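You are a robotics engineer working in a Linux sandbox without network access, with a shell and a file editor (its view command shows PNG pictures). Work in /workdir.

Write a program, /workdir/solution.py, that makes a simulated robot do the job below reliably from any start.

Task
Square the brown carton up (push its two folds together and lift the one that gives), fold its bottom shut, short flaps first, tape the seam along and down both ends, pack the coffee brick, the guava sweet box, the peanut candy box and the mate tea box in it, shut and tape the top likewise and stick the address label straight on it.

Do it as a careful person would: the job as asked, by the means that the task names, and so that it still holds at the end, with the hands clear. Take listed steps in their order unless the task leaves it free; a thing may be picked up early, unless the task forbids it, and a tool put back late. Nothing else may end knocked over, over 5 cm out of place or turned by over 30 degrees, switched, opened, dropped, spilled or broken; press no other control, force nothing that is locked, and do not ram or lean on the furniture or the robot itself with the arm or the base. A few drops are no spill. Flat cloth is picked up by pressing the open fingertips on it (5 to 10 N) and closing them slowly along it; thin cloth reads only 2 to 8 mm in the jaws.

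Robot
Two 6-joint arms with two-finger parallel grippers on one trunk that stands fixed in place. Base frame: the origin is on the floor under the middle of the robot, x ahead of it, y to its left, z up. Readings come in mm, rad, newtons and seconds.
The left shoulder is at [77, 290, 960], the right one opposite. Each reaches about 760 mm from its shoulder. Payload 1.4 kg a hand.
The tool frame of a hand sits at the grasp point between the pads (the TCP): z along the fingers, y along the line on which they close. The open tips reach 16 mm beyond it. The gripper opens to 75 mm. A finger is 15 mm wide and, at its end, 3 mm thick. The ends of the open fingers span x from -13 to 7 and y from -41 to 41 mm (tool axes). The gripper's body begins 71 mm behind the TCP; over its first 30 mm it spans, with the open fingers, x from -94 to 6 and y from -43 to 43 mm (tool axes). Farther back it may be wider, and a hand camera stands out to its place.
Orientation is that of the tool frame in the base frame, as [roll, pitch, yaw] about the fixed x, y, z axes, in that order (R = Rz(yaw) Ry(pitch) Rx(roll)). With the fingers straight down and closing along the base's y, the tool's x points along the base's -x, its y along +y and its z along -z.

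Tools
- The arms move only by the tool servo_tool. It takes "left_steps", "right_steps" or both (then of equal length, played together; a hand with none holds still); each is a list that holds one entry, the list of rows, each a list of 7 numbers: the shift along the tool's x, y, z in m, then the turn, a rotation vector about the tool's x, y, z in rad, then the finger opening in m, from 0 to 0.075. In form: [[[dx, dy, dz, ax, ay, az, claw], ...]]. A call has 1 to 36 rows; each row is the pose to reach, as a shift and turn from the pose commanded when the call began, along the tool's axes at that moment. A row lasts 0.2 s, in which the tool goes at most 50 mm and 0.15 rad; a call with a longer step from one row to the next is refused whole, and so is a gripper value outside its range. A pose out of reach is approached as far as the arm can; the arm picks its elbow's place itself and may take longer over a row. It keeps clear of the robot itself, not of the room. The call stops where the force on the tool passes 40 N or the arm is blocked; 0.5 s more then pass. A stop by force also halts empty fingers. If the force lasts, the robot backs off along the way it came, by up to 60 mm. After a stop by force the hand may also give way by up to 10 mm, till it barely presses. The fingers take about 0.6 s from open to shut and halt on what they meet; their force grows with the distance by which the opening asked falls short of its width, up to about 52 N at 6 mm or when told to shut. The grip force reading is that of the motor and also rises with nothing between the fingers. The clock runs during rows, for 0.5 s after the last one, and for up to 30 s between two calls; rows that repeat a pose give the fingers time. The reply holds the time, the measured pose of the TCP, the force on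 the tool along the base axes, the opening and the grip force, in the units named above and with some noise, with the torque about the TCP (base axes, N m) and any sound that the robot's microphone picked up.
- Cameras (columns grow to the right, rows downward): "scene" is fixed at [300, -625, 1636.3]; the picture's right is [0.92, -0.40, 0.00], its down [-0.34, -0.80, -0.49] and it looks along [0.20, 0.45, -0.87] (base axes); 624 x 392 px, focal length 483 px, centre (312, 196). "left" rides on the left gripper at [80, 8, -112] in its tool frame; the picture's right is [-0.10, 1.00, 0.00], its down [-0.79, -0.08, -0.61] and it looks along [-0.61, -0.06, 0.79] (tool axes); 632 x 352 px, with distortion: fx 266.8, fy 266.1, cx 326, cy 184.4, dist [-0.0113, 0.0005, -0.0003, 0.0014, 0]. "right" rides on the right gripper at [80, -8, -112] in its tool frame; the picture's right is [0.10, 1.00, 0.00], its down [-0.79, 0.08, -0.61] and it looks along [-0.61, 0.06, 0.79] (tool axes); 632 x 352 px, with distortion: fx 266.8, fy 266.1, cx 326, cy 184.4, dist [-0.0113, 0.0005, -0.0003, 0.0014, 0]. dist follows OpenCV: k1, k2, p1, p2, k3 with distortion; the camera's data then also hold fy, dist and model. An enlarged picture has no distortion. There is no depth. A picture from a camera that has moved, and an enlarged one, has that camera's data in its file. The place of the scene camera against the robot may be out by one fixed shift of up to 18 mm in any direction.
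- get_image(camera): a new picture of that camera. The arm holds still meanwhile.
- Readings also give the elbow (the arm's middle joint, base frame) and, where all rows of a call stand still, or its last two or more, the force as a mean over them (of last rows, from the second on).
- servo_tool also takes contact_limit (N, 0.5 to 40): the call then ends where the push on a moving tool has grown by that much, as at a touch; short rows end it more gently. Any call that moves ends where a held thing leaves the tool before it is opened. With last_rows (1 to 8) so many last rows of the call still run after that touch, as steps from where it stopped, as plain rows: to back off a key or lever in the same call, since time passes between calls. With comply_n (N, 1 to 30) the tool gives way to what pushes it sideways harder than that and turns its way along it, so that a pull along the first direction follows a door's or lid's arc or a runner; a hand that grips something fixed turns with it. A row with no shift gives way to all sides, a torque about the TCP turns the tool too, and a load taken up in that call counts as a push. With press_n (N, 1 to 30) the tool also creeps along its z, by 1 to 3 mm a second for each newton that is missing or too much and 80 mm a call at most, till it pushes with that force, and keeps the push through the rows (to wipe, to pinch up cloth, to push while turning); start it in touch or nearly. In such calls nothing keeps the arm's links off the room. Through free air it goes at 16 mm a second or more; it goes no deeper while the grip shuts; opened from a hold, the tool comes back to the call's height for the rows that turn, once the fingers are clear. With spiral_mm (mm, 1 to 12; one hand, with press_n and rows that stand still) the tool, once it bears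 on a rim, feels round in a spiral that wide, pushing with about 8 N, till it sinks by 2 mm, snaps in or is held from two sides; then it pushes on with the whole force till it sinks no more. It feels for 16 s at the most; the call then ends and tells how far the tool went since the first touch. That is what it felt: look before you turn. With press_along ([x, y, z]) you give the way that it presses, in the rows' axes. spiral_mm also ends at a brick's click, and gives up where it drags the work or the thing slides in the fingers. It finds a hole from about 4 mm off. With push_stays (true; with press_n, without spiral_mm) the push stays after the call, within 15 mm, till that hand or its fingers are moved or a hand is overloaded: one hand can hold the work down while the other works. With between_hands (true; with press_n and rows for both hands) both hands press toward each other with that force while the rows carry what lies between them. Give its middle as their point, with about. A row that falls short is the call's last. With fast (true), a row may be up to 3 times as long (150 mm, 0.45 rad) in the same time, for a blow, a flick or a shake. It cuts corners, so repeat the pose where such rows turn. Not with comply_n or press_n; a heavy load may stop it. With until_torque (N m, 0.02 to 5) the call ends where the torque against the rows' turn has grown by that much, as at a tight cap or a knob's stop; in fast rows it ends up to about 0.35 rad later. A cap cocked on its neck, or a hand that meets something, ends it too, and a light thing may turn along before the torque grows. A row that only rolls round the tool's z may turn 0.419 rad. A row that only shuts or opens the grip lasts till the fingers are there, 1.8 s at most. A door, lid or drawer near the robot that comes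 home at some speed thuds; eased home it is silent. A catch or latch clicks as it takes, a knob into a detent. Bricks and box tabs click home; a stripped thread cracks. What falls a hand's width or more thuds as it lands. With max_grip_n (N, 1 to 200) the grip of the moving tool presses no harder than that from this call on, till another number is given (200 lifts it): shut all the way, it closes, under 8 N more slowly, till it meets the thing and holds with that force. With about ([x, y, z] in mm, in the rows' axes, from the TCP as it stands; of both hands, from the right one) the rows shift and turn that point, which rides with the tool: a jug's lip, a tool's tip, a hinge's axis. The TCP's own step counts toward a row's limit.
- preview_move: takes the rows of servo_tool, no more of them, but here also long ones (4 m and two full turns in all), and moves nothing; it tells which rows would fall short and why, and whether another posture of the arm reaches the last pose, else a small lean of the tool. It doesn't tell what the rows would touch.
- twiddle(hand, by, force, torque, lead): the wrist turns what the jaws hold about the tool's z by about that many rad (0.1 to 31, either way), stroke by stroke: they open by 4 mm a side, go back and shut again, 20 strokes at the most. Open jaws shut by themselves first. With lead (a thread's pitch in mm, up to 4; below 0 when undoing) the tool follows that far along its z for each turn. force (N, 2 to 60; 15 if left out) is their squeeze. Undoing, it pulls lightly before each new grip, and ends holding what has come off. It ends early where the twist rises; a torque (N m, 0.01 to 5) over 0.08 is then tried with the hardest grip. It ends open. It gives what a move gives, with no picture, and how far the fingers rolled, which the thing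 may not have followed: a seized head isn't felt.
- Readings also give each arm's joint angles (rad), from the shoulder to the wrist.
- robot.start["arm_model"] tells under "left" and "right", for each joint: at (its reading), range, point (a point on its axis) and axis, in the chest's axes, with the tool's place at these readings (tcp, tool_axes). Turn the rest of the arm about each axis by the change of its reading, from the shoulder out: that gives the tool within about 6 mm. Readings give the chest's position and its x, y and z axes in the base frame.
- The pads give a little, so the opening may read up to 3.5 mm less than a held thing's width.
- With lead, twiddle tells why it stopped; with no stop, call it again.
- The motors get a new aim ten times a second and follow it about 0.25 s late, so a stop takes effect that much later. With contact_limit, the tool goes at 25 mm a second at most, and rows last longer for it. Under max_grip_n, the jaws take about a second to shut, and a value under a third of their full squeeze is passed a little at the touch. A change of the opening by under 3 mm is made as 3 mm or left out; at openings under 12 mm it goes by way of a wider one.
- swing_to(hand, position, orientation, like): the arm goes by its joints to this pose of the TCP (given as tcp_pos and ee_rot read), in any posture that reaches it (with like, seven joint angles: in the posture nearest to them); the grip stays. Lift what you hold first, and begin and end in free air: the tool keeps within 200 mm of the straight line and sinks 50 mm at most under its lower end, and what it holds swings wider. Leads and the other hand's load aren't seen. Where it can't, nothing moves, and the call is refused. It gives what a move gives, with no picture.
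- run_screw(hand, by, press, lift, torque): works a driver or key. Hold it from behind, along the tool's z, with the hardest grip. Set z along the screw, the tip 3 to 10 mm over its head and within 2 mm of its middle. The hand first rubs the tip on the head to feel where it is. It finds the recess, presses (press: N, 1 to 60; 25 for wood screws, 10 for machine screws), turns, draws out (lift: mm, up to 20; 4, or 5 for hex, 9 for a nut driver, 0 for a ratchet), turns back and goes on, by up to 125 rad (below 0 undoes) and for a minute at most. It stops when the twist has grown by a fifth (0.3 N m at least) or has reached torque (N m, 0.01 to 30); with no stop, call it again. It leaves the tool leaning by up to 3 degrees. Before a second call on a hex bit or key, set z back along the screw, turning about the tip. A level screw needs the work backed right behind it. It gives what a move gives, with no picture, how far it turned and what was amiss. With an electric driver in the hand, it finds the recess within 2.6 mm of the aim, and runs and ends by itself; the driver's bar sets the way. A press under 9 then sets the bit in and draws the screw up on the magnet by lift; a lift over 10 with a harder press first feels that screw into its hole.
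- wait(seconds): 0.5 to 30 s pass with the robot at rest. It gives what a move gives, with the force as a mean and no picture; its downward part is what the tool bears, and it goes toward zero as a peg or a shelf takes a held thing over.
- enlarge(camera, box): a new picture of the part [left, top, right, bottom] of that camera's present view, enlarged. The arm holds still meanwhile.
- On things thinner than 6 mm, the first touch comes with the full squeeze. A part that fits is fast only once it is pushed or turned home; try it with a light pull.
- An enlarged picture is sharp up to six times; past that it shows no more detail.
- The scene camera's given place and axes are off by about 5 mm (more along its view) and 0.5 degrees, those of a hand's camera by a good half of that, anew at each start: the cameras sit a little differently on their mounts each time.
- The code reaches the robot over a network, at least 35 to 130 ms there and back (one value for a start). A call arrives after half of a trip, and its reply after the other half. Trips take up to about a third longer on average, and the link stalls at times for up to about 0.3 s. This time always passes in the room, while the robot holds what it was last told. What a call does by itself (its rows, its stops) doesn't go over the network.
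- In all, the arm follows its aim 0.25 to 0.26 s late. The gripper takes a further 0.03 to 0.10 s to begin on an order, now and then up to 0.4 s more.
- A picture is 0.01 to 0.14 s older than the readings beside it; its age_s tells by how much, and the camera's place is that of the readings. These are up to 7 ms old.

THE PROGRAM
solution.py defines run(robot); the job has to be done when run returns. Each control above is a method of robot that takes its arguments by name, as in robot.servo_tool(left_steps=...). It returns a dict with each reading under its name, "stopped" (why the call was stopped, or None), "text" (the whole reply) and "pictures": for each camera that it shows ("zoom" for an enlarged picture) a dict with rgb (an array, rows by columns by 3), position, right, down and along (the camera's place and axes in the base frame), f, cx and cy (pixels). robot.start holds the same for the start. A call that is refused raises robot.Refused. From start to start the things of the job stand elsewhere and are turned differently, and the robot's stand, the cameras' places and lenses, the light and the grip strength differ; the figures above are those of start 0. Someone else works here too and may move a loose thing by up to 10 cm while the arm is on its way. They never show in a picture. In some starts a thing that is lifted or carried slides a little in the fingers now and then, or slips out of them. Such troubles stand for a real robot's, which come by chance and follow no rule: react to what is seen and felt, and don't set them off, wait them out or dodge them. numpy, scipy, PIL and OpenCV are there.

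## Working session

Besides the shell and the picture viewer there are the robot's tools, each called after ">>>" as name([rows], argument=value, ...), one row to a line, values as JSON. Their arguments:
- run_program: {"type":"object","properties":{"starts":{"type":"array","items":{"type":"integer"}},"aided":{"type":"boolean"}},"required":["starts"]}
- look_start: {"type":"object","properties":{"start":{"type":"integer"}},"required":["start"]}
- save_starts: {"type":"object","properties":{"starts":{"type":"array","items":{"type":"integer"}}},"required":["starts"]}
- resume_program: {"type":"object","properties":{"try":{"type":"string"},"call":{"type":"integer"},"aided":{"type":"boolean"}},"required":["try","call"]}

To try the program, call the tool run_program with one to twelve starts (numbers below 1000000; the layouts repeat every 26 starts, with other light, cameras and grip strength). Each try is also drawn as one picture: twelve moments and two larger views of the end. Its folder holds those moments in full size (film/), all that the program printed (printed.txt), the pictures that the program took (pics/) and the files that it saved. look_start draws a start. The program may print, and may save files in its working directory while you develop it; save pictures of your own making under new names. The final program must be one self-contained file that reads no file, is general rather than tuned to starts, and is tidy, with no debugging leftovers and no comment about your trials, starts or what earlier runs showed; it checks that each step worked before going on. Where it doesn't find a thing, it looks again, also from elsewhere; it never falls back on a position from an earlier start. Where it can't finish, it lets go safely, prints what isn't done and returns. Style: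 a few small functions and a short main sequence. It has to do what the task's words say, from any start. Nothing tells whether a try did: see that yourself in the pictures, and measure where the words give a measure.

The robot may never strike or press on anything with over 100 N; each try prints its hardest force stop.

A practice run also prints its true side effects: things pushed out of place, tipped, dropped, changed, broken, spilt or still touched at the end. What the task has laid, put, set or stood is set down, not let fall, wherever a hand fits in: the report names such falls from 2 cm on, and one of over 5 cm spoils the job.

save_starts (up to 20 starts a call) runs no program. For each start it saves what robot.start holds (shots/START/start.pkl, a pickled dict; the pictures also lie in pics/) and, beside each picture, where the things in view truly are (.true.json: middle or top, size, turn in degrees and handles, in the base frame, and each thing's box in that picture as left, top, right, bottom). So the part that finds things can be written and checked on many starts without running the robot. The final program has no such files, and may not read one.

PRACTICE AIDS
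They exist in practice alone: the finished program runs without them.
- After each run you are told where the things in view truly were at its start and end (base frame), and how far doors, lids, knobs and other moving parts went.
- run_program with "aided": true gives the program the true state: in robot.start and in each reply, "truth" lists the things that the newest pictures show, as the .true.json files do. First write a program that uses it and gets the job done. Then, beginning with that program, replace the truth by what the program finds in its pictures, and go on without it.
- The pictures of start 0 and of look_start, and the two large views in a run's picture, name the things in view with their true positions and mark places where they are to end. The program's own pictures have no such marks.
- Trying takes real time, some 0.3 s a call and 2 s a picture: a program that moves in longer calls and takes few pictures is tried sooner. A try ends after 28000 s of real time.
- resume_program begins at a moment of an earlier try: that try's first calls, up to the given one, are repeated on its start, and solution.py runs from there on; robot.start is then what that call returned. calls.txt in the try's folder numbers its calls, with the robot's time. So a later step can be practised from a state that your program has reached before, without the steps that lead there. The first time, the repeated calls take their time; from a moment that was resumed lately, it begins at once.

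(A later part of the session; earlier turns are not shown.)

```bash
cd /workdir && cat dev/kin.py dev/rig.py dev/h.py
```

```text
import numpy as np
from scipy.spatial.transform import Rotation

PI = np.pi
SIDE = {"left": 1.0, "right": -1.0}
Q_LOW = np.array([-2.583, -1.535, 0.035, -1.535, 0.035, -2.059])
Q_HIGH = np.array([3.019, 2.059, 3.054, 1.535, 3.106, 2.059])
X, Y, Z = np.eye(3)
TABLE = 740.0


def vec(*a):
    return np.array(a, float)


def unit(v):
    return np.asarray(v, float) / np.linalg.norm(v)


def rot(axis, deg):
    x, y, z = unit(axis)
    k = np.array([[0, -z, y], [z, 0, -x], [-y, x, 0]])
    a = np.radians(deg)
    return np.eye(3) + np.sin(a) * k + (1 - np.cos(a)) * k @ k


def pose(p=(0, 0, 0), r=None):
    t = np.eye(4)
    t[:3, 3] = p
    if r is not None:
        t[:3, :3] = r
    return t


def inv(t):
    return pose(-t[:3, :3].T @ t[:3, 3], t[:3, :3].T)


def at(t, p):
    return np.asarray(p, float) @ t[:3, :3].T + t[:3, 3]


def rotvec(r):
    return Rotation.from_matrix(r).as_rotvec()


def from_rotvec(v):
    return Rotation.from_rotvec(v).as_matrix()


def axes(z, x):
    """The turn whose z axis is z and whose x axis lies nearest to x."""
    z = unit(z)
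    y = unit(np.cross(z, x))
    return np.column_stack([np.cross(y, z), y, z])


def blend(a, b, s):
    turn = from_rotvec(s * rotvec(a[:3, :3].T @ b[:3, :3]))
    return pose(a[:3, 3] + s * (b[:3, 3] - a[:3, 3]), a[:3, :3] @ turn)


def links(hand, q):
    """Frames of the six joints and of the tool."""
    s = SIDE[hand]
    d = np.degrees(q)
    steps = [pose((60, 300 * s, 960), rot(Z, -s * d[0])), pose((20, 0, 0), rot(Y, d[1])),
             pose((0, 0, 264), rot(Y, d[2] - 90)), pose((245, 0, 60), rot(Y, d[3] - 90)),
             pose((0, 0, -74), rot(X, s * (d[4] - 90))), pose((0, 0, 0), rot(Z, s * d[5])),
             pose((-44, 0, -166.3), np.diag([-1.0, 1, -1]))]
    out = [steps[0]]
    for step in steps[1:]:
        out.append(out[-1] @ step)
    return out


def fk(hand, q):
    return links(hand, q)[-1]


def ik(hand, t):
    """Joint angles for a tool pose, elbow up; None if it is too far."""
    s = SIDE[hand]
    w = at(t, (-44, 0, -166.3)) - vec(60, 300 * s, 960)
    yaw = np.arctan2(w[1], w[0])
    r = rot(Z, -np.degrees(yaw)) @ t[:3, :3] @ np.diag([-1.0, 1, -1])
    pitch = np.arctan2(r[0, 2], r[2, 2])
    side = -np.arcsin(np.clip(r[1, 2], -1, 1))
    roll = np.arctan2(r[1, 0], r[1, 1])
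    u, v = np.hypot(w[0], w[1]) - 20 + 74 * np.sin(pitch), w[2] + 74 * np.cos(pitch)
    fore = np.hypot(245, 60)
    c = (u * u + v * v - 264 ** 2 - fore ** 2) / (2 * 264 * fore)
    if abs(c) > 1:
        return None
    bend = np.arccos(c)
    q2 = np.arctan2(u, v) - np.arctan2(fore * np.sin(bend), 264 + fore * np.cos(bend))
    q3 = bend + np.arctan2(60, 245)
    return vec(-s * yaw, q2, q3, pitch - q2 - q3 + PI, s * side + PI / 2, s * roll)


def margin(hand, t):
    """How far (degrees) the joint nearest to its end stays from it at this tool pose."""
    q = ik(hand, t)
    if q is None:
        return -90.0
    return np.degrees(min((q - Q_LOW).min(), (Q_HIGH - q).min(), q[2] - 0.5))


DOWN = np.diag([-1.0, 1, -1])


def aim(heading, tilt=0.0, roll=0.0):
    """Fingers down, then leant by tilt so that they point toward heading, and rolled about themselves."""
    return rot(Z, heading) @ rot(Y, -tilt) @ DOWN @ rot(Z, roll)


def tip_at(p, r, tip=(0, 0, 16)):
    return pose(np.asarray(p, float) - r @ tip, r)


def leant(hand, points, r, least=0.0, room=5.0):
    """r, leant away from the shoulder as little as it takes for the fingertips to reach all points."""
    points = np.reshape(points, (-1, 3))
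    out = points.mean(0) - vec(60, 300 * SIDE[hand], 0)
    turns = [rot(np.cross(out, Z), a) @ r for a in np.arange(least, 70, 2.5)]
    free = [min(margin(hand, tip_at(p, t)) for p in points) for t in turns]
    return turns[int(np.argmax(np.minimum(free, room)))]


def hand_points(hand, jaw):
    """Points on the outline of a gripper, in its tool frame."""
    out = []
    for z, back, thick in ((16, -5, 3.5), (0, -16, 6), (-20, -35, 11), (-40, -52, 16), (-58, -80, 21)):
        for s in (-1, 1):
            out += [(6, s * jaw / 2, z), (6, s * (jaw / 2 + thick), z), (back, s * (jaw / 2 + 4), z),
                    (back / 2, s * (jaw / 2 + thick * 0.8), z)]
    out += [(x, y, z) for x in (-94, -69, -44, -19, 6) for y in (-43, -21, 0, 21, 43) for z in (-68, -101)]
    out += [(-44 + 36 * np.cos(a), 36 * np.sin(a), z) for a in np.arange(8) * PI / 4 for z in (-130, -165, -200)]
    out += [(x, 8 * SIDE[hand] + y, z) for x in (30, 60, 92) for y in (-14, 14) for z in (-102, -128)]
    return np.array(out, float)


def box_gap(frame, half, points):
    """The least distance of points from a box; below 0 if one lies inside."""
    d = np.abs(at(inv(frame), points)) - half
    return (np.linalg.norm(np.maximum(d, 0), axis=-1) + np.minimum(d.max(-1), 0)).min()


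def jacobian(hand, q, point):
    """Shift (mm) of a point that rides with the tool, and its turn, for each joint."""
    s, frames = SIDE[hand], links(hand, q)
    ways = [-s * Z, Y, Y, Y, s * X, s * Z]
    spin = np.array([f[:3, :3] @ w for f, w in zip(frames, ways)])
    return np.vstack([np.cross(spin, [point - f[:3, 3] for f in frames[:6]]).T, spin.T])


STIFFNESS = vec(330, 300, 300, 15.5, 14, 9.5)


def loaded(hand, t, force, point=(0, 0, 16)):
    """The pose to command so that the tool, standing at t, pushes with this force at a point of it."""
    q = ik(hand, t)
    return fk(hand, q + jacobian(hand, q, at(t, point))[:3].T @ force / 1000 / STIFFNESS)
from kin import *
import re


class Rig:
    """The two arms: keeps the commanded poses and turns waypoints into rows."""

    def __init__(self, robot):
        self.robot = robot
        self.now = robot.start
        self.cmd = {h: self.read(h) for h in SIDE}
        self.jaw = {h: 75.0 for h in SIDE}

    def call(self, name, **args):
        reply = getattr(self.robot, name)(**args)
        if "time_s" in reply:
            self.now = reply
        return reply

    def read(self, hand):
        return pose(self.now[hand + "_tcp_pos"], Rotation.from_euler("xyz", self.now[hand + "_ee_rot"]).as_matrix())

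    def joints(self, hand):
        return np.delete(np.array(self.now[hand + "_joint angles"], float), 2)

    def force(self, hand):
        return np.array(self.now.get(hand + "_mean force", self.now[hand + "_wrist_force"]), float)

    def width(self, hand):
        return self.now[hand + "_grip_width"]

    def swing(self, hand, t, jaw=None):
        """Goes to a pose by the straight way of the joints."""
        a, b = ik(hand, self.cmd[hand]), ik(hand, t)
        way = [fk(hand, a + s * (b - a)) for s in np.linspace(0, 1, 41)]
        need = max(max(np.linalg.norm(q[:3, 3] - p[:3, 3]) / 42, np.linalg.norm(rotvec(p[:3, :3].T @ q[:3, :3])) / 0.14)
                   for p, q in zip(way, way[1:]))
        n = int(np.ceil(40 * need)) + 1
        jaw = self.jaw[hand] if jaw is None else jaw
        return self.play({hand: [(fk(hand, a + (i + 1) / n * (b - a)), jaw) for i in range(n)]})

    def play(self, rows, **options):
        """rows: for each hand that moves, a list of (pose, opening). Tells whether a touch ended it."""
        for first in range(0, len(next(iter(rows.values()))), 36):
            part = {h: r[first:first + 36] for h, r in rows.items()}
            steps = {}
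            for h, r in part.items():
                rel = [(inv(self.cmd[h]) @ t, w) for t, w in r]
                steps[h + "_steps"] = [[[*(t[:3, 3] / 1000), *rotvec(t[:3, :3]), w / 1000] for t, w in rel]]
            reply = self.call("servo_tool", **steps, **options)
            if reply["stopped"]:
                found = re.search(r"row (\d+)", reply["stopped"])
                for h, r in part.items():
                    self.after_stop(h, r, int(found.group(1)) if found else len(r))
                    if "now the measured one" in reply["stopped"]:
                        self.cmd[h] = self.read(h)
                return True
            for h, r in part.items():
                self.cmd[h], self.jaw[h] = r[-1]
        return False

    def after_stop(self, hand, rows, row):
        track = [self.cmd[hand]] + [t for t, _ in rows[:row]]
        a, b = track[-2:]
        way = b[:3, 3] - a[:3, 3]
        s = (self.read(hand)[:3, 3] - a[:3, 3]) @ way / max(way @ way, 1e-6)
        t = blend(a, b, np.clip(s, 0, 1))
        t[:3, 3] = a[:3, 3] + s * way
        self.cmd[hand], self.jaw[hand] = t, rows[row - 1][1]

    def move(self, speed=150.0, spin=40.0, jaw=None, hold=0, **args):
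        """Straight moves through waypoints (left=..., right=...), both hands in step."""
        ways = {h: np.reshape(args.pop(h), (-1, 4, 4)) for h in SIDE if args.get(h) is not None}
        jaws = {h: (jaw or {}).get(h, self.jaw[h]) for h in ways}
        rows, last = {h: [] for h in ways}, dict(self.cmd)
        for k in range(max(len(w) for w in ways.values())):
            goal = {h: w[min(k, len(w) - 1)] for h, w in ways.items()}
            need = max(max(np.linalg.norm(goal[h][:3, 3] - last[h][:3, 3]) / speed,
                           np.degrees(np.linalg.norm(rotvec(last[h][:3, :3].T @ goal[h][:3, :3]))) / spin) for h in ways)
            n = max(1, int(np.ceil(need / 0.2 - 1e-6)))
            for h in ways:
                rows[h] += [(blend(last[h], goal[h], (i + 1) / n), jaws[h]) for i in range(n)]
            last.update(goal)
        for h in ways:
            rows[h] += [rows[h][-1]] * hold
        return self.play(rows, **args)

    def go(self, hand, t, jaw=None, **args):
        return self.move(**{hand: t}, jaw=None if jaw is None else {hand: jaw}, **args)

    def shift(self, hand, d, **args):
        return self.go(hand, pose(d) @ self.cmd[hand], **args)

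    def grip(self, hand, jaw, **args):
        return self.go(hand, self.cmd[hand], jaw=jaw, hold=1, **args)
"""Development harness: log, checkpoints, truth, pictures."""
import os, pickle, sys, time, traceback, json
from PIL import Image
from rig import *
from plan import dense, tube, hinge, panels, hands_gap, hand_boxes
np.set_printoptions(precision=1, suppress=True, linewidth=170)
CK='/workdir/ck'; DRY=[]
def log(*a):
    with open('log.txt','a') as f: print(*a,file=f)
def I(v): return '('+','.join('%d'%round(x) for x in np.ravel(v))+')'
class Dev(Rig):
    def __init__(self, robot, ck=None):
        if 'left_tcp_pos' not in robot.start:
            d=pickle.load(open(f'{CK}/{ck}.pkl','rb')); robot.start.update({k:v for k,v in d['now'].items() if k not in('pictures','truth')})
        super().__init__(robot)
        self.n=0; self.truth={}; self.mem={}; self.k=0; self.trace=[]
        if ck:
            d=pickle.load(open(f'{CK}/{ck}.pkl','rb')); d.pop('dir'); d.pop('trace',0); self.__dict__.update(d); self.k=0
        self.take(robot.start)
    def take(self, r):
        for t in r.get('truth',[]) or []: self.truth[t['name'].replace('brown carton ','')]=dict(t,n=self.n)
    def call(self, name, **args):
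        if name=='servo_tool':
            for h in SIDE:
                if h+'_steps' in args:
                    m=[margin(h,self.cmd[h]@pose(np.array(r[:3])*1000,from_rotvec(r[3:6]))) for r in args[h+'_steps'][0]]
                    if min(m)<0.5: log('!! reach',h,np.round(m))
                    self.near(h,[(self.cmd[h]@pose(np.array(r[:3])*1000,from_rotvec(r[3:6])),r[6]*1000) for r in args[h+'_steps'][0]])
            n=max(len(args.get(h+'_steps',[[]])[0]) for h in SIDE)
            W={h:[(self.cmd[h]@pose(np.array(r[:3])*1000,from_rotvec(r[3:6])),r[6]*1000) for r in args[h+'_steps'][0]] if h+'_steps' in args else [(self.cmd[h],self.jaw[h])]*n for h in SIDE}
            if DRY:
                d=min(hands_gap(*a,*b) for a,b in zip(W['left'],W['right']))
                if d<12: log('!! hands',self.n+1,round(d))
        if name=='swing_to':
            h=args['hand']; q0=ik(h,self.cmd[h]); q1=ik(h,pose(args['position'],Rotation.from_euler('xyz',args['orientation']).as_matrix()))
            if q0 is not None: self.near(h,[(fk(h,q0+s*(q1-q0)),self.jaw[h]) for s in np.linspace(0,1,15)])
            if q0 is not None and DRY:
                d=min(hands_gap(*[v for k in SIDE for v in (fk(h,q0+s*(q1-q0)) if k==h else self.cmd[k],self.jaw[k])]) for s in np.linspace(0,1,9))
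                if d<12: log('!! hands swing',self.n+1,round(d))
        self.n+=1
        self.trace.append(dict(n=self.n,cmd=dict(self.cmd),now={k:v for k,v in self.now.items() if k not in('pictures','truth','arm_model','text')}))
        r=super().call(name,**args); self.take(r)
        if r['stopped']:
            log('  #',self.n,'STOP',r['stopped'][:110])
            if 'passed its limit' in r['stopped'] and not self.mem.get('tough'): self.st('hard stop'); self.pic('stop'); raise SystemError('hard stop')
        for line in r['text'].split('\n'):
            if line.startswith('heard'): self.mem['heard']=self.mem.get('heard','')+line[6:]
            if self.mem.get('quiet') and line.startswith('heard'): continue
            if name in('servo_tool','swing_to','wait') and not re.match(r"(stops so far|time_s|left_|right_|chest|(left|right) joints allow|stopped)",line): log('  #',self.n,line[:200])
        return r
    def near(self,h,rows):
        P=np.vstack([at(T,hand_points(h,w)) for T,w in rows]); B={}
        for k,t in self.truth.items():
            if 'size' in t and 'centre' in t and k not in ('brown carton','red tape gun') and k not in self.mem.get('skip',()): B[k]=(pose(t['centre'],rot(Z,t['yaw'])),np.array(t['size'])/2)
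        if 'address label' in B and 'label feeder' not in B and B['address label'][0][2,3]<816: B['feeder']=(B['address label'][0]@pose((0,33,-38)),vec(60,59,37))
        t=self.truth.get('red tape gun')
        if t and 'red tape gun' not in self.mem.get('skip',()): B['roll']=(pose(t['centre'],rot(Z,t['yaw']))@pose((45,0,0)),vec(54,56,29))
        s=[f'{k} {box_gap(*b,P):.0f}' for k,b in B.items() if box_gap(*b,P)<(6 if DRY else -4)]
        Q=np.vstack([at(T,hand_points(h,w)[16:]) for T,w in rows])
        if Q[:,2].min()<TABLE+4: s.append(f'table {Q[:,2].min()-TABLE:.0f}')
        if self.mem.get('panels'):
            D=np.vstack([at(T,dense(h,w)) for T,w in rows]); s+=[f'{k} {box_gap(*b,D):.0f}' for k,b in self.mem['panels'].items() if box_gap(*b,D)<(6 if DRY else -4)]
        L=self.mem.get('load',{}).get(h)
        if L is not None:
            D=np.vstack([at(T,L) for T,w in rows]); o='left' if h=='right' else 'right'
            BB=dict(self.mem.get('panels',{}),**B,**{f'{o}{i}':b for i,b in enumerate(hand_boxes(o,self.cmd[o],self.jaw[o]))})
            s+=[f'load-{k} {box_gap(*b,D):.0f}' for k,b in BB.items() if box_gap(*b,D)<(6 if DRY else -4)]
            if D[:,2].min()<TABLE-3: s.append(f'load-table {D[:,2].min()-TABLE:.0f}')
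        if s: log('!! near',self.n+1,h,*s)
    def save(self, name):
        os.makedirs(CK,exist_ok=True)
        d={k:v for k,v in self.__dict__.items() if k not in('robot','trace')}; d['dir']=os.getcwd()
        pickle.dump(d,open(f'{CK}/{name}.pkl','wb')); log(f'CHECKPOINT {name}: try {os.path.basename(os.getcwd())} call {self.n}')
    def st(self, tag='', hands=SIDE):
        s=f'[{self.n} t={self.now["time_s"]:.0f}] {tag}'
        for h in hands:
            r=self.read(h);c=self.cmd[h]
            s+=f' |{h[0]} {I(r[:3,3])} e{I(r[:3,3]-c[:3,3])} a{I(np.degrees(rotvec(r[:3,:3]@c[:3,:3].T)))} F{I(self.force(h))} w{self.width(h):.0f}'
        log(s)
    def pic(self, tag, cam='scene', box=None, about=None, half=250):
        if about is not None:
            p=self.mem.get('scene') or self.robot.start['pictures']['scene']
            q=np.array([p['right'],p['down'],p['along']])@(np.array(about)-p['position'])
            u=q[:2]/q[2]*p['f']+[p['cx'],p['cy']]; r=half/q[2]*p['f']
            box=[int(max(0,u[0]-r*1.3)),int(max(0,u[1]-r)),int(min(624,u[0]+r*1.3)),int(min(392,u[1]+r))]
        r=self.call('enlarge',camera=cam,box=box) if box else self.call('get_image',camera=cam)
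        p=list(r['pictures'].values())[0]
        self.k+=1; Image.fromarray(p['rgb']).save(f'v{self.k:02d}_{tag}.png'); pickle.dump(dict(p,cam=cam,now={k:v for k,v in self.now.items() if k not in('pictures','truth','arm_model')},cmd=dict(self.cmd),truth=r.get('truth'),known=dict(self.truth)),open(f'v{self.k:02d}_{tag}.pkl','wb'))
        return p
    def angles(self, tag='', look=False):
        if look: self.call('get_image',camera='scene')
        d={k.replace(' flap','').replace(' bottom','B').replace(' top','T').replace(' wall','W').replace('left','l').replace('right','r').replace('front','f').replace('back','b'):int(t['now']) for k,t in sorted(self.truth.items()) if 'now' in t and t['n']>=self.n-1}
        c=self.truth.get('brown carton')
        log('   ',tag,' '.join(f'{k}{v}' for k,v in d.items()), f"C{I(c['centre'])} y{c['yaw']} t{c['tilt']}" if c and c['n']>=self.n-1 else '')
def runner(robot, f, ck=None):
    g=Dev(robot,ck)
    if not ck: g.mem['scene']={k:v for k,v in robot.start['pictures']['scene'].items() if k!='rgb'}
    t=time.time()
    try: f(g)
    except Exception: log(traceback.format_exc())
    pickle.dump(g.trace,open('trace.pkl','wb'))
    log('real %.0f s'%(time.time()-t))
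def cframe(g):
    g.call('get_image',camera='scene'); c=g.truth['brown carton']; return pose((*c['centre'][:2],TABLE),rot(Z,c['yaw']))
def tipz(g,h): return at(g.read(h),(0,0,16))[2]
def settle(g,h,T,n=2,speed=30):
    """go so that the reading equals T"""
    g.go(h,T,speed=speed)
    for i in range(n):
        e=T[:3,3]-g.read(h)[:3,3]
        if np.abs(e).max()<0.5: break
        g.shift(h,e,speed=speed)
```

```bash
cd /workdir && cat dev/plan.py dev/flap.py dev/pack.py solution.py
```

```text
from kin import *
def dense(hand, jaw):
    """Denser outline of a gripper (without the last 14 mm of the fingers)."""
    out = []
    zs, backs, thicks = (-58, -40, -20, 0, 16), (-80, -52, -35, -16, -5), (21, 16, 11, 6, 3.5)
    for z in np.arange(-58, 3, 10):
        b, t = np.interp(z, zs, backs), np.interp(z, zs, thicks)
        for s in (-1, 1):
            out += [(x, s * (jaw / 2 + np.interp(x, (b, 6), (4, t))), z) for x in np.linspace(b, 6, 2 + int(-b / 14))]
    out += [(x, y, z) for x in np.linspace(-94, 6, 9) for y in np.linspace(-43, 43, 8) for z in (-68, -84, -101) if z == -68 or x in (-94, 6) or abs(y) == 43]
    out += [(-44 + 36 * np.cos(a), 36 * np.sin(a), z) for a in np.arange(12) * PI / 6 for z in range(-200, -110, 14)]
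    out += [(x, 8 * SIDE[hand] + y, z) for x in range(12, 93, 10) for y in (-14, 14) for z in (-102, -115, -128)]
    return np.array(out, float)
def slab(p, a, b, n, la, lb, t=3.5):
    """box from point p: +-la/2 along a, lb along b, t along n"""
    return pose(p + b * lb / 2 + n * t / 2, np.column_stack([a, b, np.cross(a, b)])), vec(la / 2, lb / 2, t / 2)
def flap_box(W, ang, width):
    p, n = W; a = np.radians(ang)
    return slab(p, np.cross(n, Z), Z * np.cos(a) + n * np.sin(a), Z * np.sin(a) - n * np.cos(a), width, 76)
def carton(W, **ang):
    out = []
    for k in ('front', 'back', 'left', 'right'):
        w = 200 if k in ('front', 'back') else 146
        out += [flap_box(W[k], ang.get(k, 0), w), slab(W[k][0], np.cross(W[k][1], Z), -Z, -W[k][1], w, W[k][0][2] - TABLE)]
    return out
def gap(P, T, boxes):
    Q = at(T, P); return min(box_gap(*b, Q) for b in boxes)
TURNS = [(h, t, r) for t in range(10, 81, 10) for h in range(-180, 180, 15) for r in range(-180, 180, 30)]
def pick(hand, steps, jaw=0, n=1, tip=(0, 0, 16), turns=TURNS, cap=12, other=None):
    """steps: (tip point, boxes). Best fixed turn."""
    P = dense(hand, jaw); out = []
    for w in turns:
        R = aim(*w); m = 99
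        for p, _ in steps:
            m = min(m, margin(hand, tip_at(p, R, tip)))
            if m < 2: break
        if m >= 2:
            c = min(gap(P, tip_at(p, R, tip), B) for p, B in steps)
            o = 99
            if other and c > -2:
                o = min(hands_gap(*((tip_at(p, R, tip), jaw, *other) if hand == 'left' else (*other, tip_at(p, R, tip), jaw))) for p, _ in steps)
            out.append((float(round(min(m / 2, c, o / 2, cap) + m / 100, 1)), w, round(m), round(c), round(o)))
    out.sort(reverse=True)
    return out[:n]
def tube(x,y,yaw,a,up=0):
    """frame of the squared carton: x left->right, y toward its top, z front->back; a = 0 lying, 90 bottom up, -90 upright"""
    r=np.radians(a); return pose((x,y,TABLE+up+126.5*abs(np.sin(r))+78.5*np.cos(r)),rot(Z,yaw)@rot(X,-a))
def hinge(K,side,end):
    """middle of a flap's hinge, inward direction, outward along the axis"""
    n=dict(l=X,r=-X,f=Z,b=-Z)[side]; e=-Y if end=='B' else Y
    return at(K,-n*(100 if side in 'lr' else 75)+e*(47 if side in 'lr' else 50.5)),K[:3,:3]@n,K[:3,:3]@e
def panels(K,**ang):
    out={}
    for s in 'lrfb':
        w=150 if s in 'lr' else 200
        for end in 'BT':
            p,n,e=hinge(K,s,end); a=np.radians(ang.get(s+end,0))
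            out[s+end]=slab(p,np.cross(n,e),e*np.cos(a)+n*np.sin(a),e*np.sin(a)-n*np.cos(a),w-3,76)
        out[s+'W']=slab(p,np.cross(n,e),-e,-n,w,94 if s in 'lr' else 101)
    return out
def hand_boxes(hand,T,jaw):
    q=ik(hand,T); out=[(T@pose((-44,0,-86)),vec(50,43,17)),(T@pose((-44,0,-150)),vec(36,36,55)),(T@pose((49,8*SIDE[hand],-115)),vec(45,14,14)),
         (T@pose((-5,0,-2)),vec(11,jaw/2+7,18)),(T@pose((-30,0,-44)),vec(36,jaw/2+17,25))]
    if q is not None:
        F=links(hand,q); out+=[(F[3]@pose((0,0,-20)),vec(38,42,55)),(F[2]@pose((122,0,55)),vec(125,34,34)),(F[1]@pose((0,0,132)),vec(55,55,165))]
    return out
def arm_points(hand,T,jaw):
    P=[at(T,dense(hand,jaw))]; q=ik(hand,T)
    if q is not None:
        F=links(hand,q); c=np.array([(a,b) for a in (-1,0,1) for b in (-1,0,1) if a or b])
        P+=[at(F[3],[(38*a,42*b,z) for a,b in c for z in (-74,-40,0,35)]),at(F[2],[(x,34*a,55+34*b) for a,b in c for x in range(0,250,35)]),at(F[1],[(55*a,55*b,z) for a,b in c for z in range(0,300,40)])]
    return np.vstack(P)
def hands_gap(Tl,jl,Tr,jr):
    return min(min(box_gap(*b,arm_points('right',Tr,jr)) for b in hand_boxes('left',Tl,jl)),min(box_gap(*b,arm_points('left',Tl,jl)) for b in hand_boxes('right',Tr,jr)))
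def flap_frame(K,side,end,a):
    """origin mid hinge, z along the flap from its hinge, y its inner normal"""
    p,n,e=hinge(K,side,end); r=np.radians(a); z=e*np.cos(r)+n*np.sin(r); y=n*np.cos(r)-e*np.sin(r)
    return pose(p,np.column_stack([np.cross(y,z),y,z]))
def pinch(s,dl,sg,r=62):
    z=vec(np.sin(np.radians(dl)),0,-np.cos(np.radians(dl))); y=Y*sg
    return pose((s,-1.75,r),np.column_stack([np.cross(y,z),y,z]))
def short_stroke(K,side,end,sg,dl,s,lean,dl2,r=44,turn=50,top=140,jaw=44):
    """(flap angle, pose, jaw) of a pinch-fold-push stroke"""
    def T(a,h,d,w):
        R=(flap_frame(K,side,end,h)@pinch(0,d,sg))[:3,:3]; return tip_at(at(flap_frame(K,side,end,a),(s,-3.5,r)),R,vec(0,-sg*w/2,16))
    out=[(a,T(a,a,dl,3.5),0) for a in np.arange(0,turn+1,10)]
    out+=[(turn,T(turn,turn,dl,jaw),jaw)]
    for a in np.arange(turn+10,top+1,10):
        k=min(1,(a-turn)/50); out.append((a,T(a,turn+k*(lean-turn),dl+k*(dl2-dl),jaw),jaw))
    return out
def on_flap(K,side,end,a,r=50,s=0,off=7): return at(flap_frame(K,side,end,a),(s,-off,r))
def near_panels(K,end,skip=(),**ang): return [b for k,b in panels(K,**ang).items() if k[1] in (end,'W') and k not in skip]
from h import *
def walls(g):
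    """hinge middle (top of standing carton) and inward direction for each wall"""
    c=g.truth['brown carton']; u=rot(Z,c['yaw'])@X; w=np.cross(Z,u); a=np.radians(g.truth['right wall']['now']); s=u*np.cos(a)+w*np.sin(a)
    f=vec(*c['centre'])+Z*50.5+w*1.75; n=np.cross(s,Z)
    return dict(front=(f,w),back=(f+150*s,-w),left=(f-100*u+75*s-Z*3.5,n),right=(f+100*u+75*s-Z*3.5,-n),mid=(f+75*s,u))
def arc(W,a,r,out=3.5):
    p,n=W; a=np.radians(a); return p+r*(Z*np.cos(a)+n*np.sin(a))+out*(Z*np.sin(a)-n*np.cos(a))
def heading(n): return np.degrees(np.arctan2(n[1],n[0]))
from plan import *
def standing(g):
    g.call('get_image',camera='scene'); c=g.truth['brown carton']; R=rot(Z,c['yaw']); a=np.radians(g.truth['right wall']['now'])
    p=vec(*c['centre'])+R@vec(75*np.cos(a),76.75,0)
    K=tube(p[0],p[1],c['yaw'],90); g.mem['K']=K; g.mem['ang']={k[0]+k.split()[1][0].upper():t['now'] for k,t in g.truth.items() if 'flap' in k}; flaps(g); return K
def flaps(g,skip=(),**a):
    g.mem['ang'].update(a); g.mem['panels']={k:b for k,b in panels(g.mem['K'],**g.mem['ang']).items() if k not in skip}
def stroke(g,hand,rows,**k):
    g.play({hand:[(T,j) for a,T,j in rows]},**k)
def up(h,T,d): p=at(T,(0,0,16))+Z*d; return tip_at(p,leant(h,p,T[:3,:3],room=8))
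def take(g,h,T,jaw=30):
    g.swing(h,up(h,T,48)); g.go(h,up(h,T,48),jaw=jaw); g.go(h,T,speed=60); g.grip(h,0); g.angles('took',look=True)
def drop(g,h): g.grip(h,20); g.go(h,up(h,g.cmd[h],48))
def P(K,side,a,w,r=50,s=0,off=7,end='B'): return tip_at(on_flap(K,side,end,a,r,s,off),aim(*w))
import h as _h
def need(g,**lim):
    if _h.DRY: return
    for k,(lo,hi) in lim.items():
        v=[t['now'] for n,t in g.truth.items() if 'now' in t and n[0]+n.split()[1][0].upper()==k][0]
        if not lo<=v<=hi: g.pic('fail',about=g.mem['K'][:3,3]+Z*50,half=170); raise SystemError(f'{k}={v}')
def dry_set(g,K,**a):
    if _h.DRY: g.mem['K']=K; flaps(g,**a); return K
    return standing(g)
from turn import *
import h as H
GOODS=['guava sweet box','peanut candy box','coffee brick','mate tea box']
def shut_tube(x,y,yaw,a,up=0):
    r=np.radians(a); return pose((x,y,TABLE+up+54.5*np.sin(r)+78.5*np.cos(r)),rot(Z,yaw)@rot(X,-a))
def grasp(x0,dl,d=14): return pose((x0,-126.5+d,76.75),(lambda z:np.column_stack([np.cross(Z,z),Z,z]))(vec(np.sin(np.radians(dl)),np.cos(np.radians(dl)),0)))
def upright(g,plan=None):
    if H.DRY: K=plan if plan is not None else g.mem['K']
    else:
        g.call('get_image',camera='scene'); c=g.truth['brown carton']; p=vec(*c['centre'])+rot(Z,c['yaw'])@vec(3,-76.75,0); K=shut_tube(p[0],p[1],c['yaw'],90)
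        sw=dict(l='l',r='r',f='b',b='f')
        g.mem['ang']={sw[k[0]]+'B':t['now'] for k,t in g.truth.items() if 'top flap' in k}
    g.mem['K']=K; g.mem['ang'].update(lT=90,rT=90,fT=90,bT=90); flaps(g); return K
def hand(c,tau,lean=0):
    return rot(c,lean)@aim(heading(-c),-tau,0)
def out_of(h,p): return unit((vec(*p)-vec(60,300*SIDE[h],0))*[1,1,0])
def grasps(h,p,a):
    """turns for gripping a box with long axis a: (cost, R)"""
    o=out_of(h,p); L=[]
    for c in (a,-a):
        for tau in ((12,5,0,-8) if h=='right' else (0,-10,-20)):
            for lean in (0,6,12):
                R=hand(c,tau,lean*np.sign(np.cross(c,-Z)@o))
                if min(margin(h,tip_at(p+Z*d,R)) for d in (0,50))>6: L.append((lean+abs(tau-(12 if h=='right' else 0))*.5,R))
    return min(L,key=lambda x:x[0])[1] if L else None
def above(h,T,d):
    p=at(T,(0,0,16))+Z*d; return tip_at(p,leant(h,p,T[:3,:3],room=6))
def item(g,name):
    t=g.truth[name]; return vec(*t['centre'])+Z*(t['size'][2]/2-16),rot(Z,t['yaw'])@X,t['size']
def lift(g,h,name):
    p,a,size=item(g,name); R=grasps(h,p,a)
    if R is None: return None
    T=tip_at(p,R); g.mem['skip']=[name,'pantry tray']; log('>>',h,name,'tilt',I(np.degrees(R[:2,2])))
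    g.swing(h,above(h,T,150),jaw=68); g.go(h,[above(h,T,90),pose(Z*40)@T]); g.go(h,T,speed=60); g.grip(h,0,max_grip_n=12); g.st(name,[h]); g.go(h,pose(Z*50)@T,speed=100); return T
import sys; sys.path.insert(0,'/workdir/dev')
from pack import *
def main(g):
    g.mem['panels']={}; c=g.truth['brown carton']; x0,y0=c['centre'][:2]
    K=shut_tube(x0,y0,c['yaw'],0); G=grasp(-40,60); G0=pose(G[:3,3],rot(X,-12)@G[:3,:3])
    g.mem['panels']=panels(K,lT=90,rT=90,fT=90,bT=90); g.swing('right',tip_at((330,-480,980),DOWN))
    g.go('left',pose(Z*80+Y*70-X*60)@g.cmd['left'])
    g.swing('left',K@pose((-110,-70,60))@G0); g.go('left',K@pose((-20,-55,25))@G0,jaw=30); g.go('left',K@pose((0,-40,5))@G0,jaw=30); g.go('left',K@pose((0,0,2))@G0,speed=60)
    g.grip('left',0); g.st('shut',['left']); g.angles(look=True); g.mem['panels']=None
    for a in (0,20,40,60,75,90):
        s=a/90; g.go('left',shut_tube(x0+s*(420-x0),y0+s*(-205-y0),c['yaw']+s*(-80-c['yaw']),a,22 if a<90 else 12)@G,speed=100,spin=30); g.st(a,['left']); g.angles(look=True)
    K=shut_tube(420,-205,-80,90); g.go('left',pose(-Z*2)@K@G,speed=40); g.grip('left',25); g.go('left',above('left',g.cmd['left'],50),speed=60); g.angles('free',look=True)
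    g.swing('left',tip_at((280,330,960),aim(0,10))); g.save('up1')
    g.mem['ang']={}; K=upright(g,K); u=K[:3,0]; v=np.cross(Z,u); log(I(K[:3,3]),heading(u)); spot=None
    for name,(sx,sy) in zip(['guava sweet box','mate tea box','coffee brick','peanut candy box'],((1,1),(1,-1),(-1,1),(-1,-1))):
        p,a,size=item(g,name); spot=spot or (p,a); hgt=size[2]
        if grasps('right',p,a) is None:
            T=lift(g,'left',name); q=vec(*spot[0][:2],p[2]); T2=tip_at(q,rot(Z,(heading(spot[1])-heading(a)+90)%180-90)@T[:3,:3]); g.go('left',pose(Z*50)@T2); g.go('left',pose(Z*2)@T2,speed=50); g.grip('left',66); g.go('left',pose(Z*60)@T2)
            g.swing('left',tip_at((280,330,960),aim(0,10))); g.call('get_image',camera='scene')
            if H.DRY: g.truth[name]['centre'][:2]=q[:2]
        T=lift(g,'right',name)
        R=rot(u,sy*6)@hand(u*sx,18,0)
        P=tip_at(vec(*K[:2,3],747+2+hgt-16)+u*sx*46+v*sy*34,R); A=above('right',pose(-u*sx*25-v*sy*20)@P,200); B=pose(Z*80-u*sx*10-v*sy*8)@P
        g.go('right',above('right',pose(-out_of('right',p)*70)@T,205)); g.swing('right',A); g.go('right',B,speed=100); g.angles(look=True); g.go('right',P,speed=50); g.st('placed',['right']); g.pic('r','right')
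        def rel(): t=g.truth[name]; log(I(at(inv(pose(K[:3,3],rot(Z,heading(u)))),t['centre'])),t['yaw'],t.get('tilt'),t['n']==g.n)
        rel(); g.grip('right',size[1]+9); g.go('right',[B,A],speed=100); K=upright(g); g.angles(); g.call('get_image',camera='right'); rel()
    g.swing('right',tip_at((330,-480,980),DOWN)); g.pic('s',about=K[:3,3],half=170); g.save('packed')
def run(robot): runner(robot,main,'q1')
```

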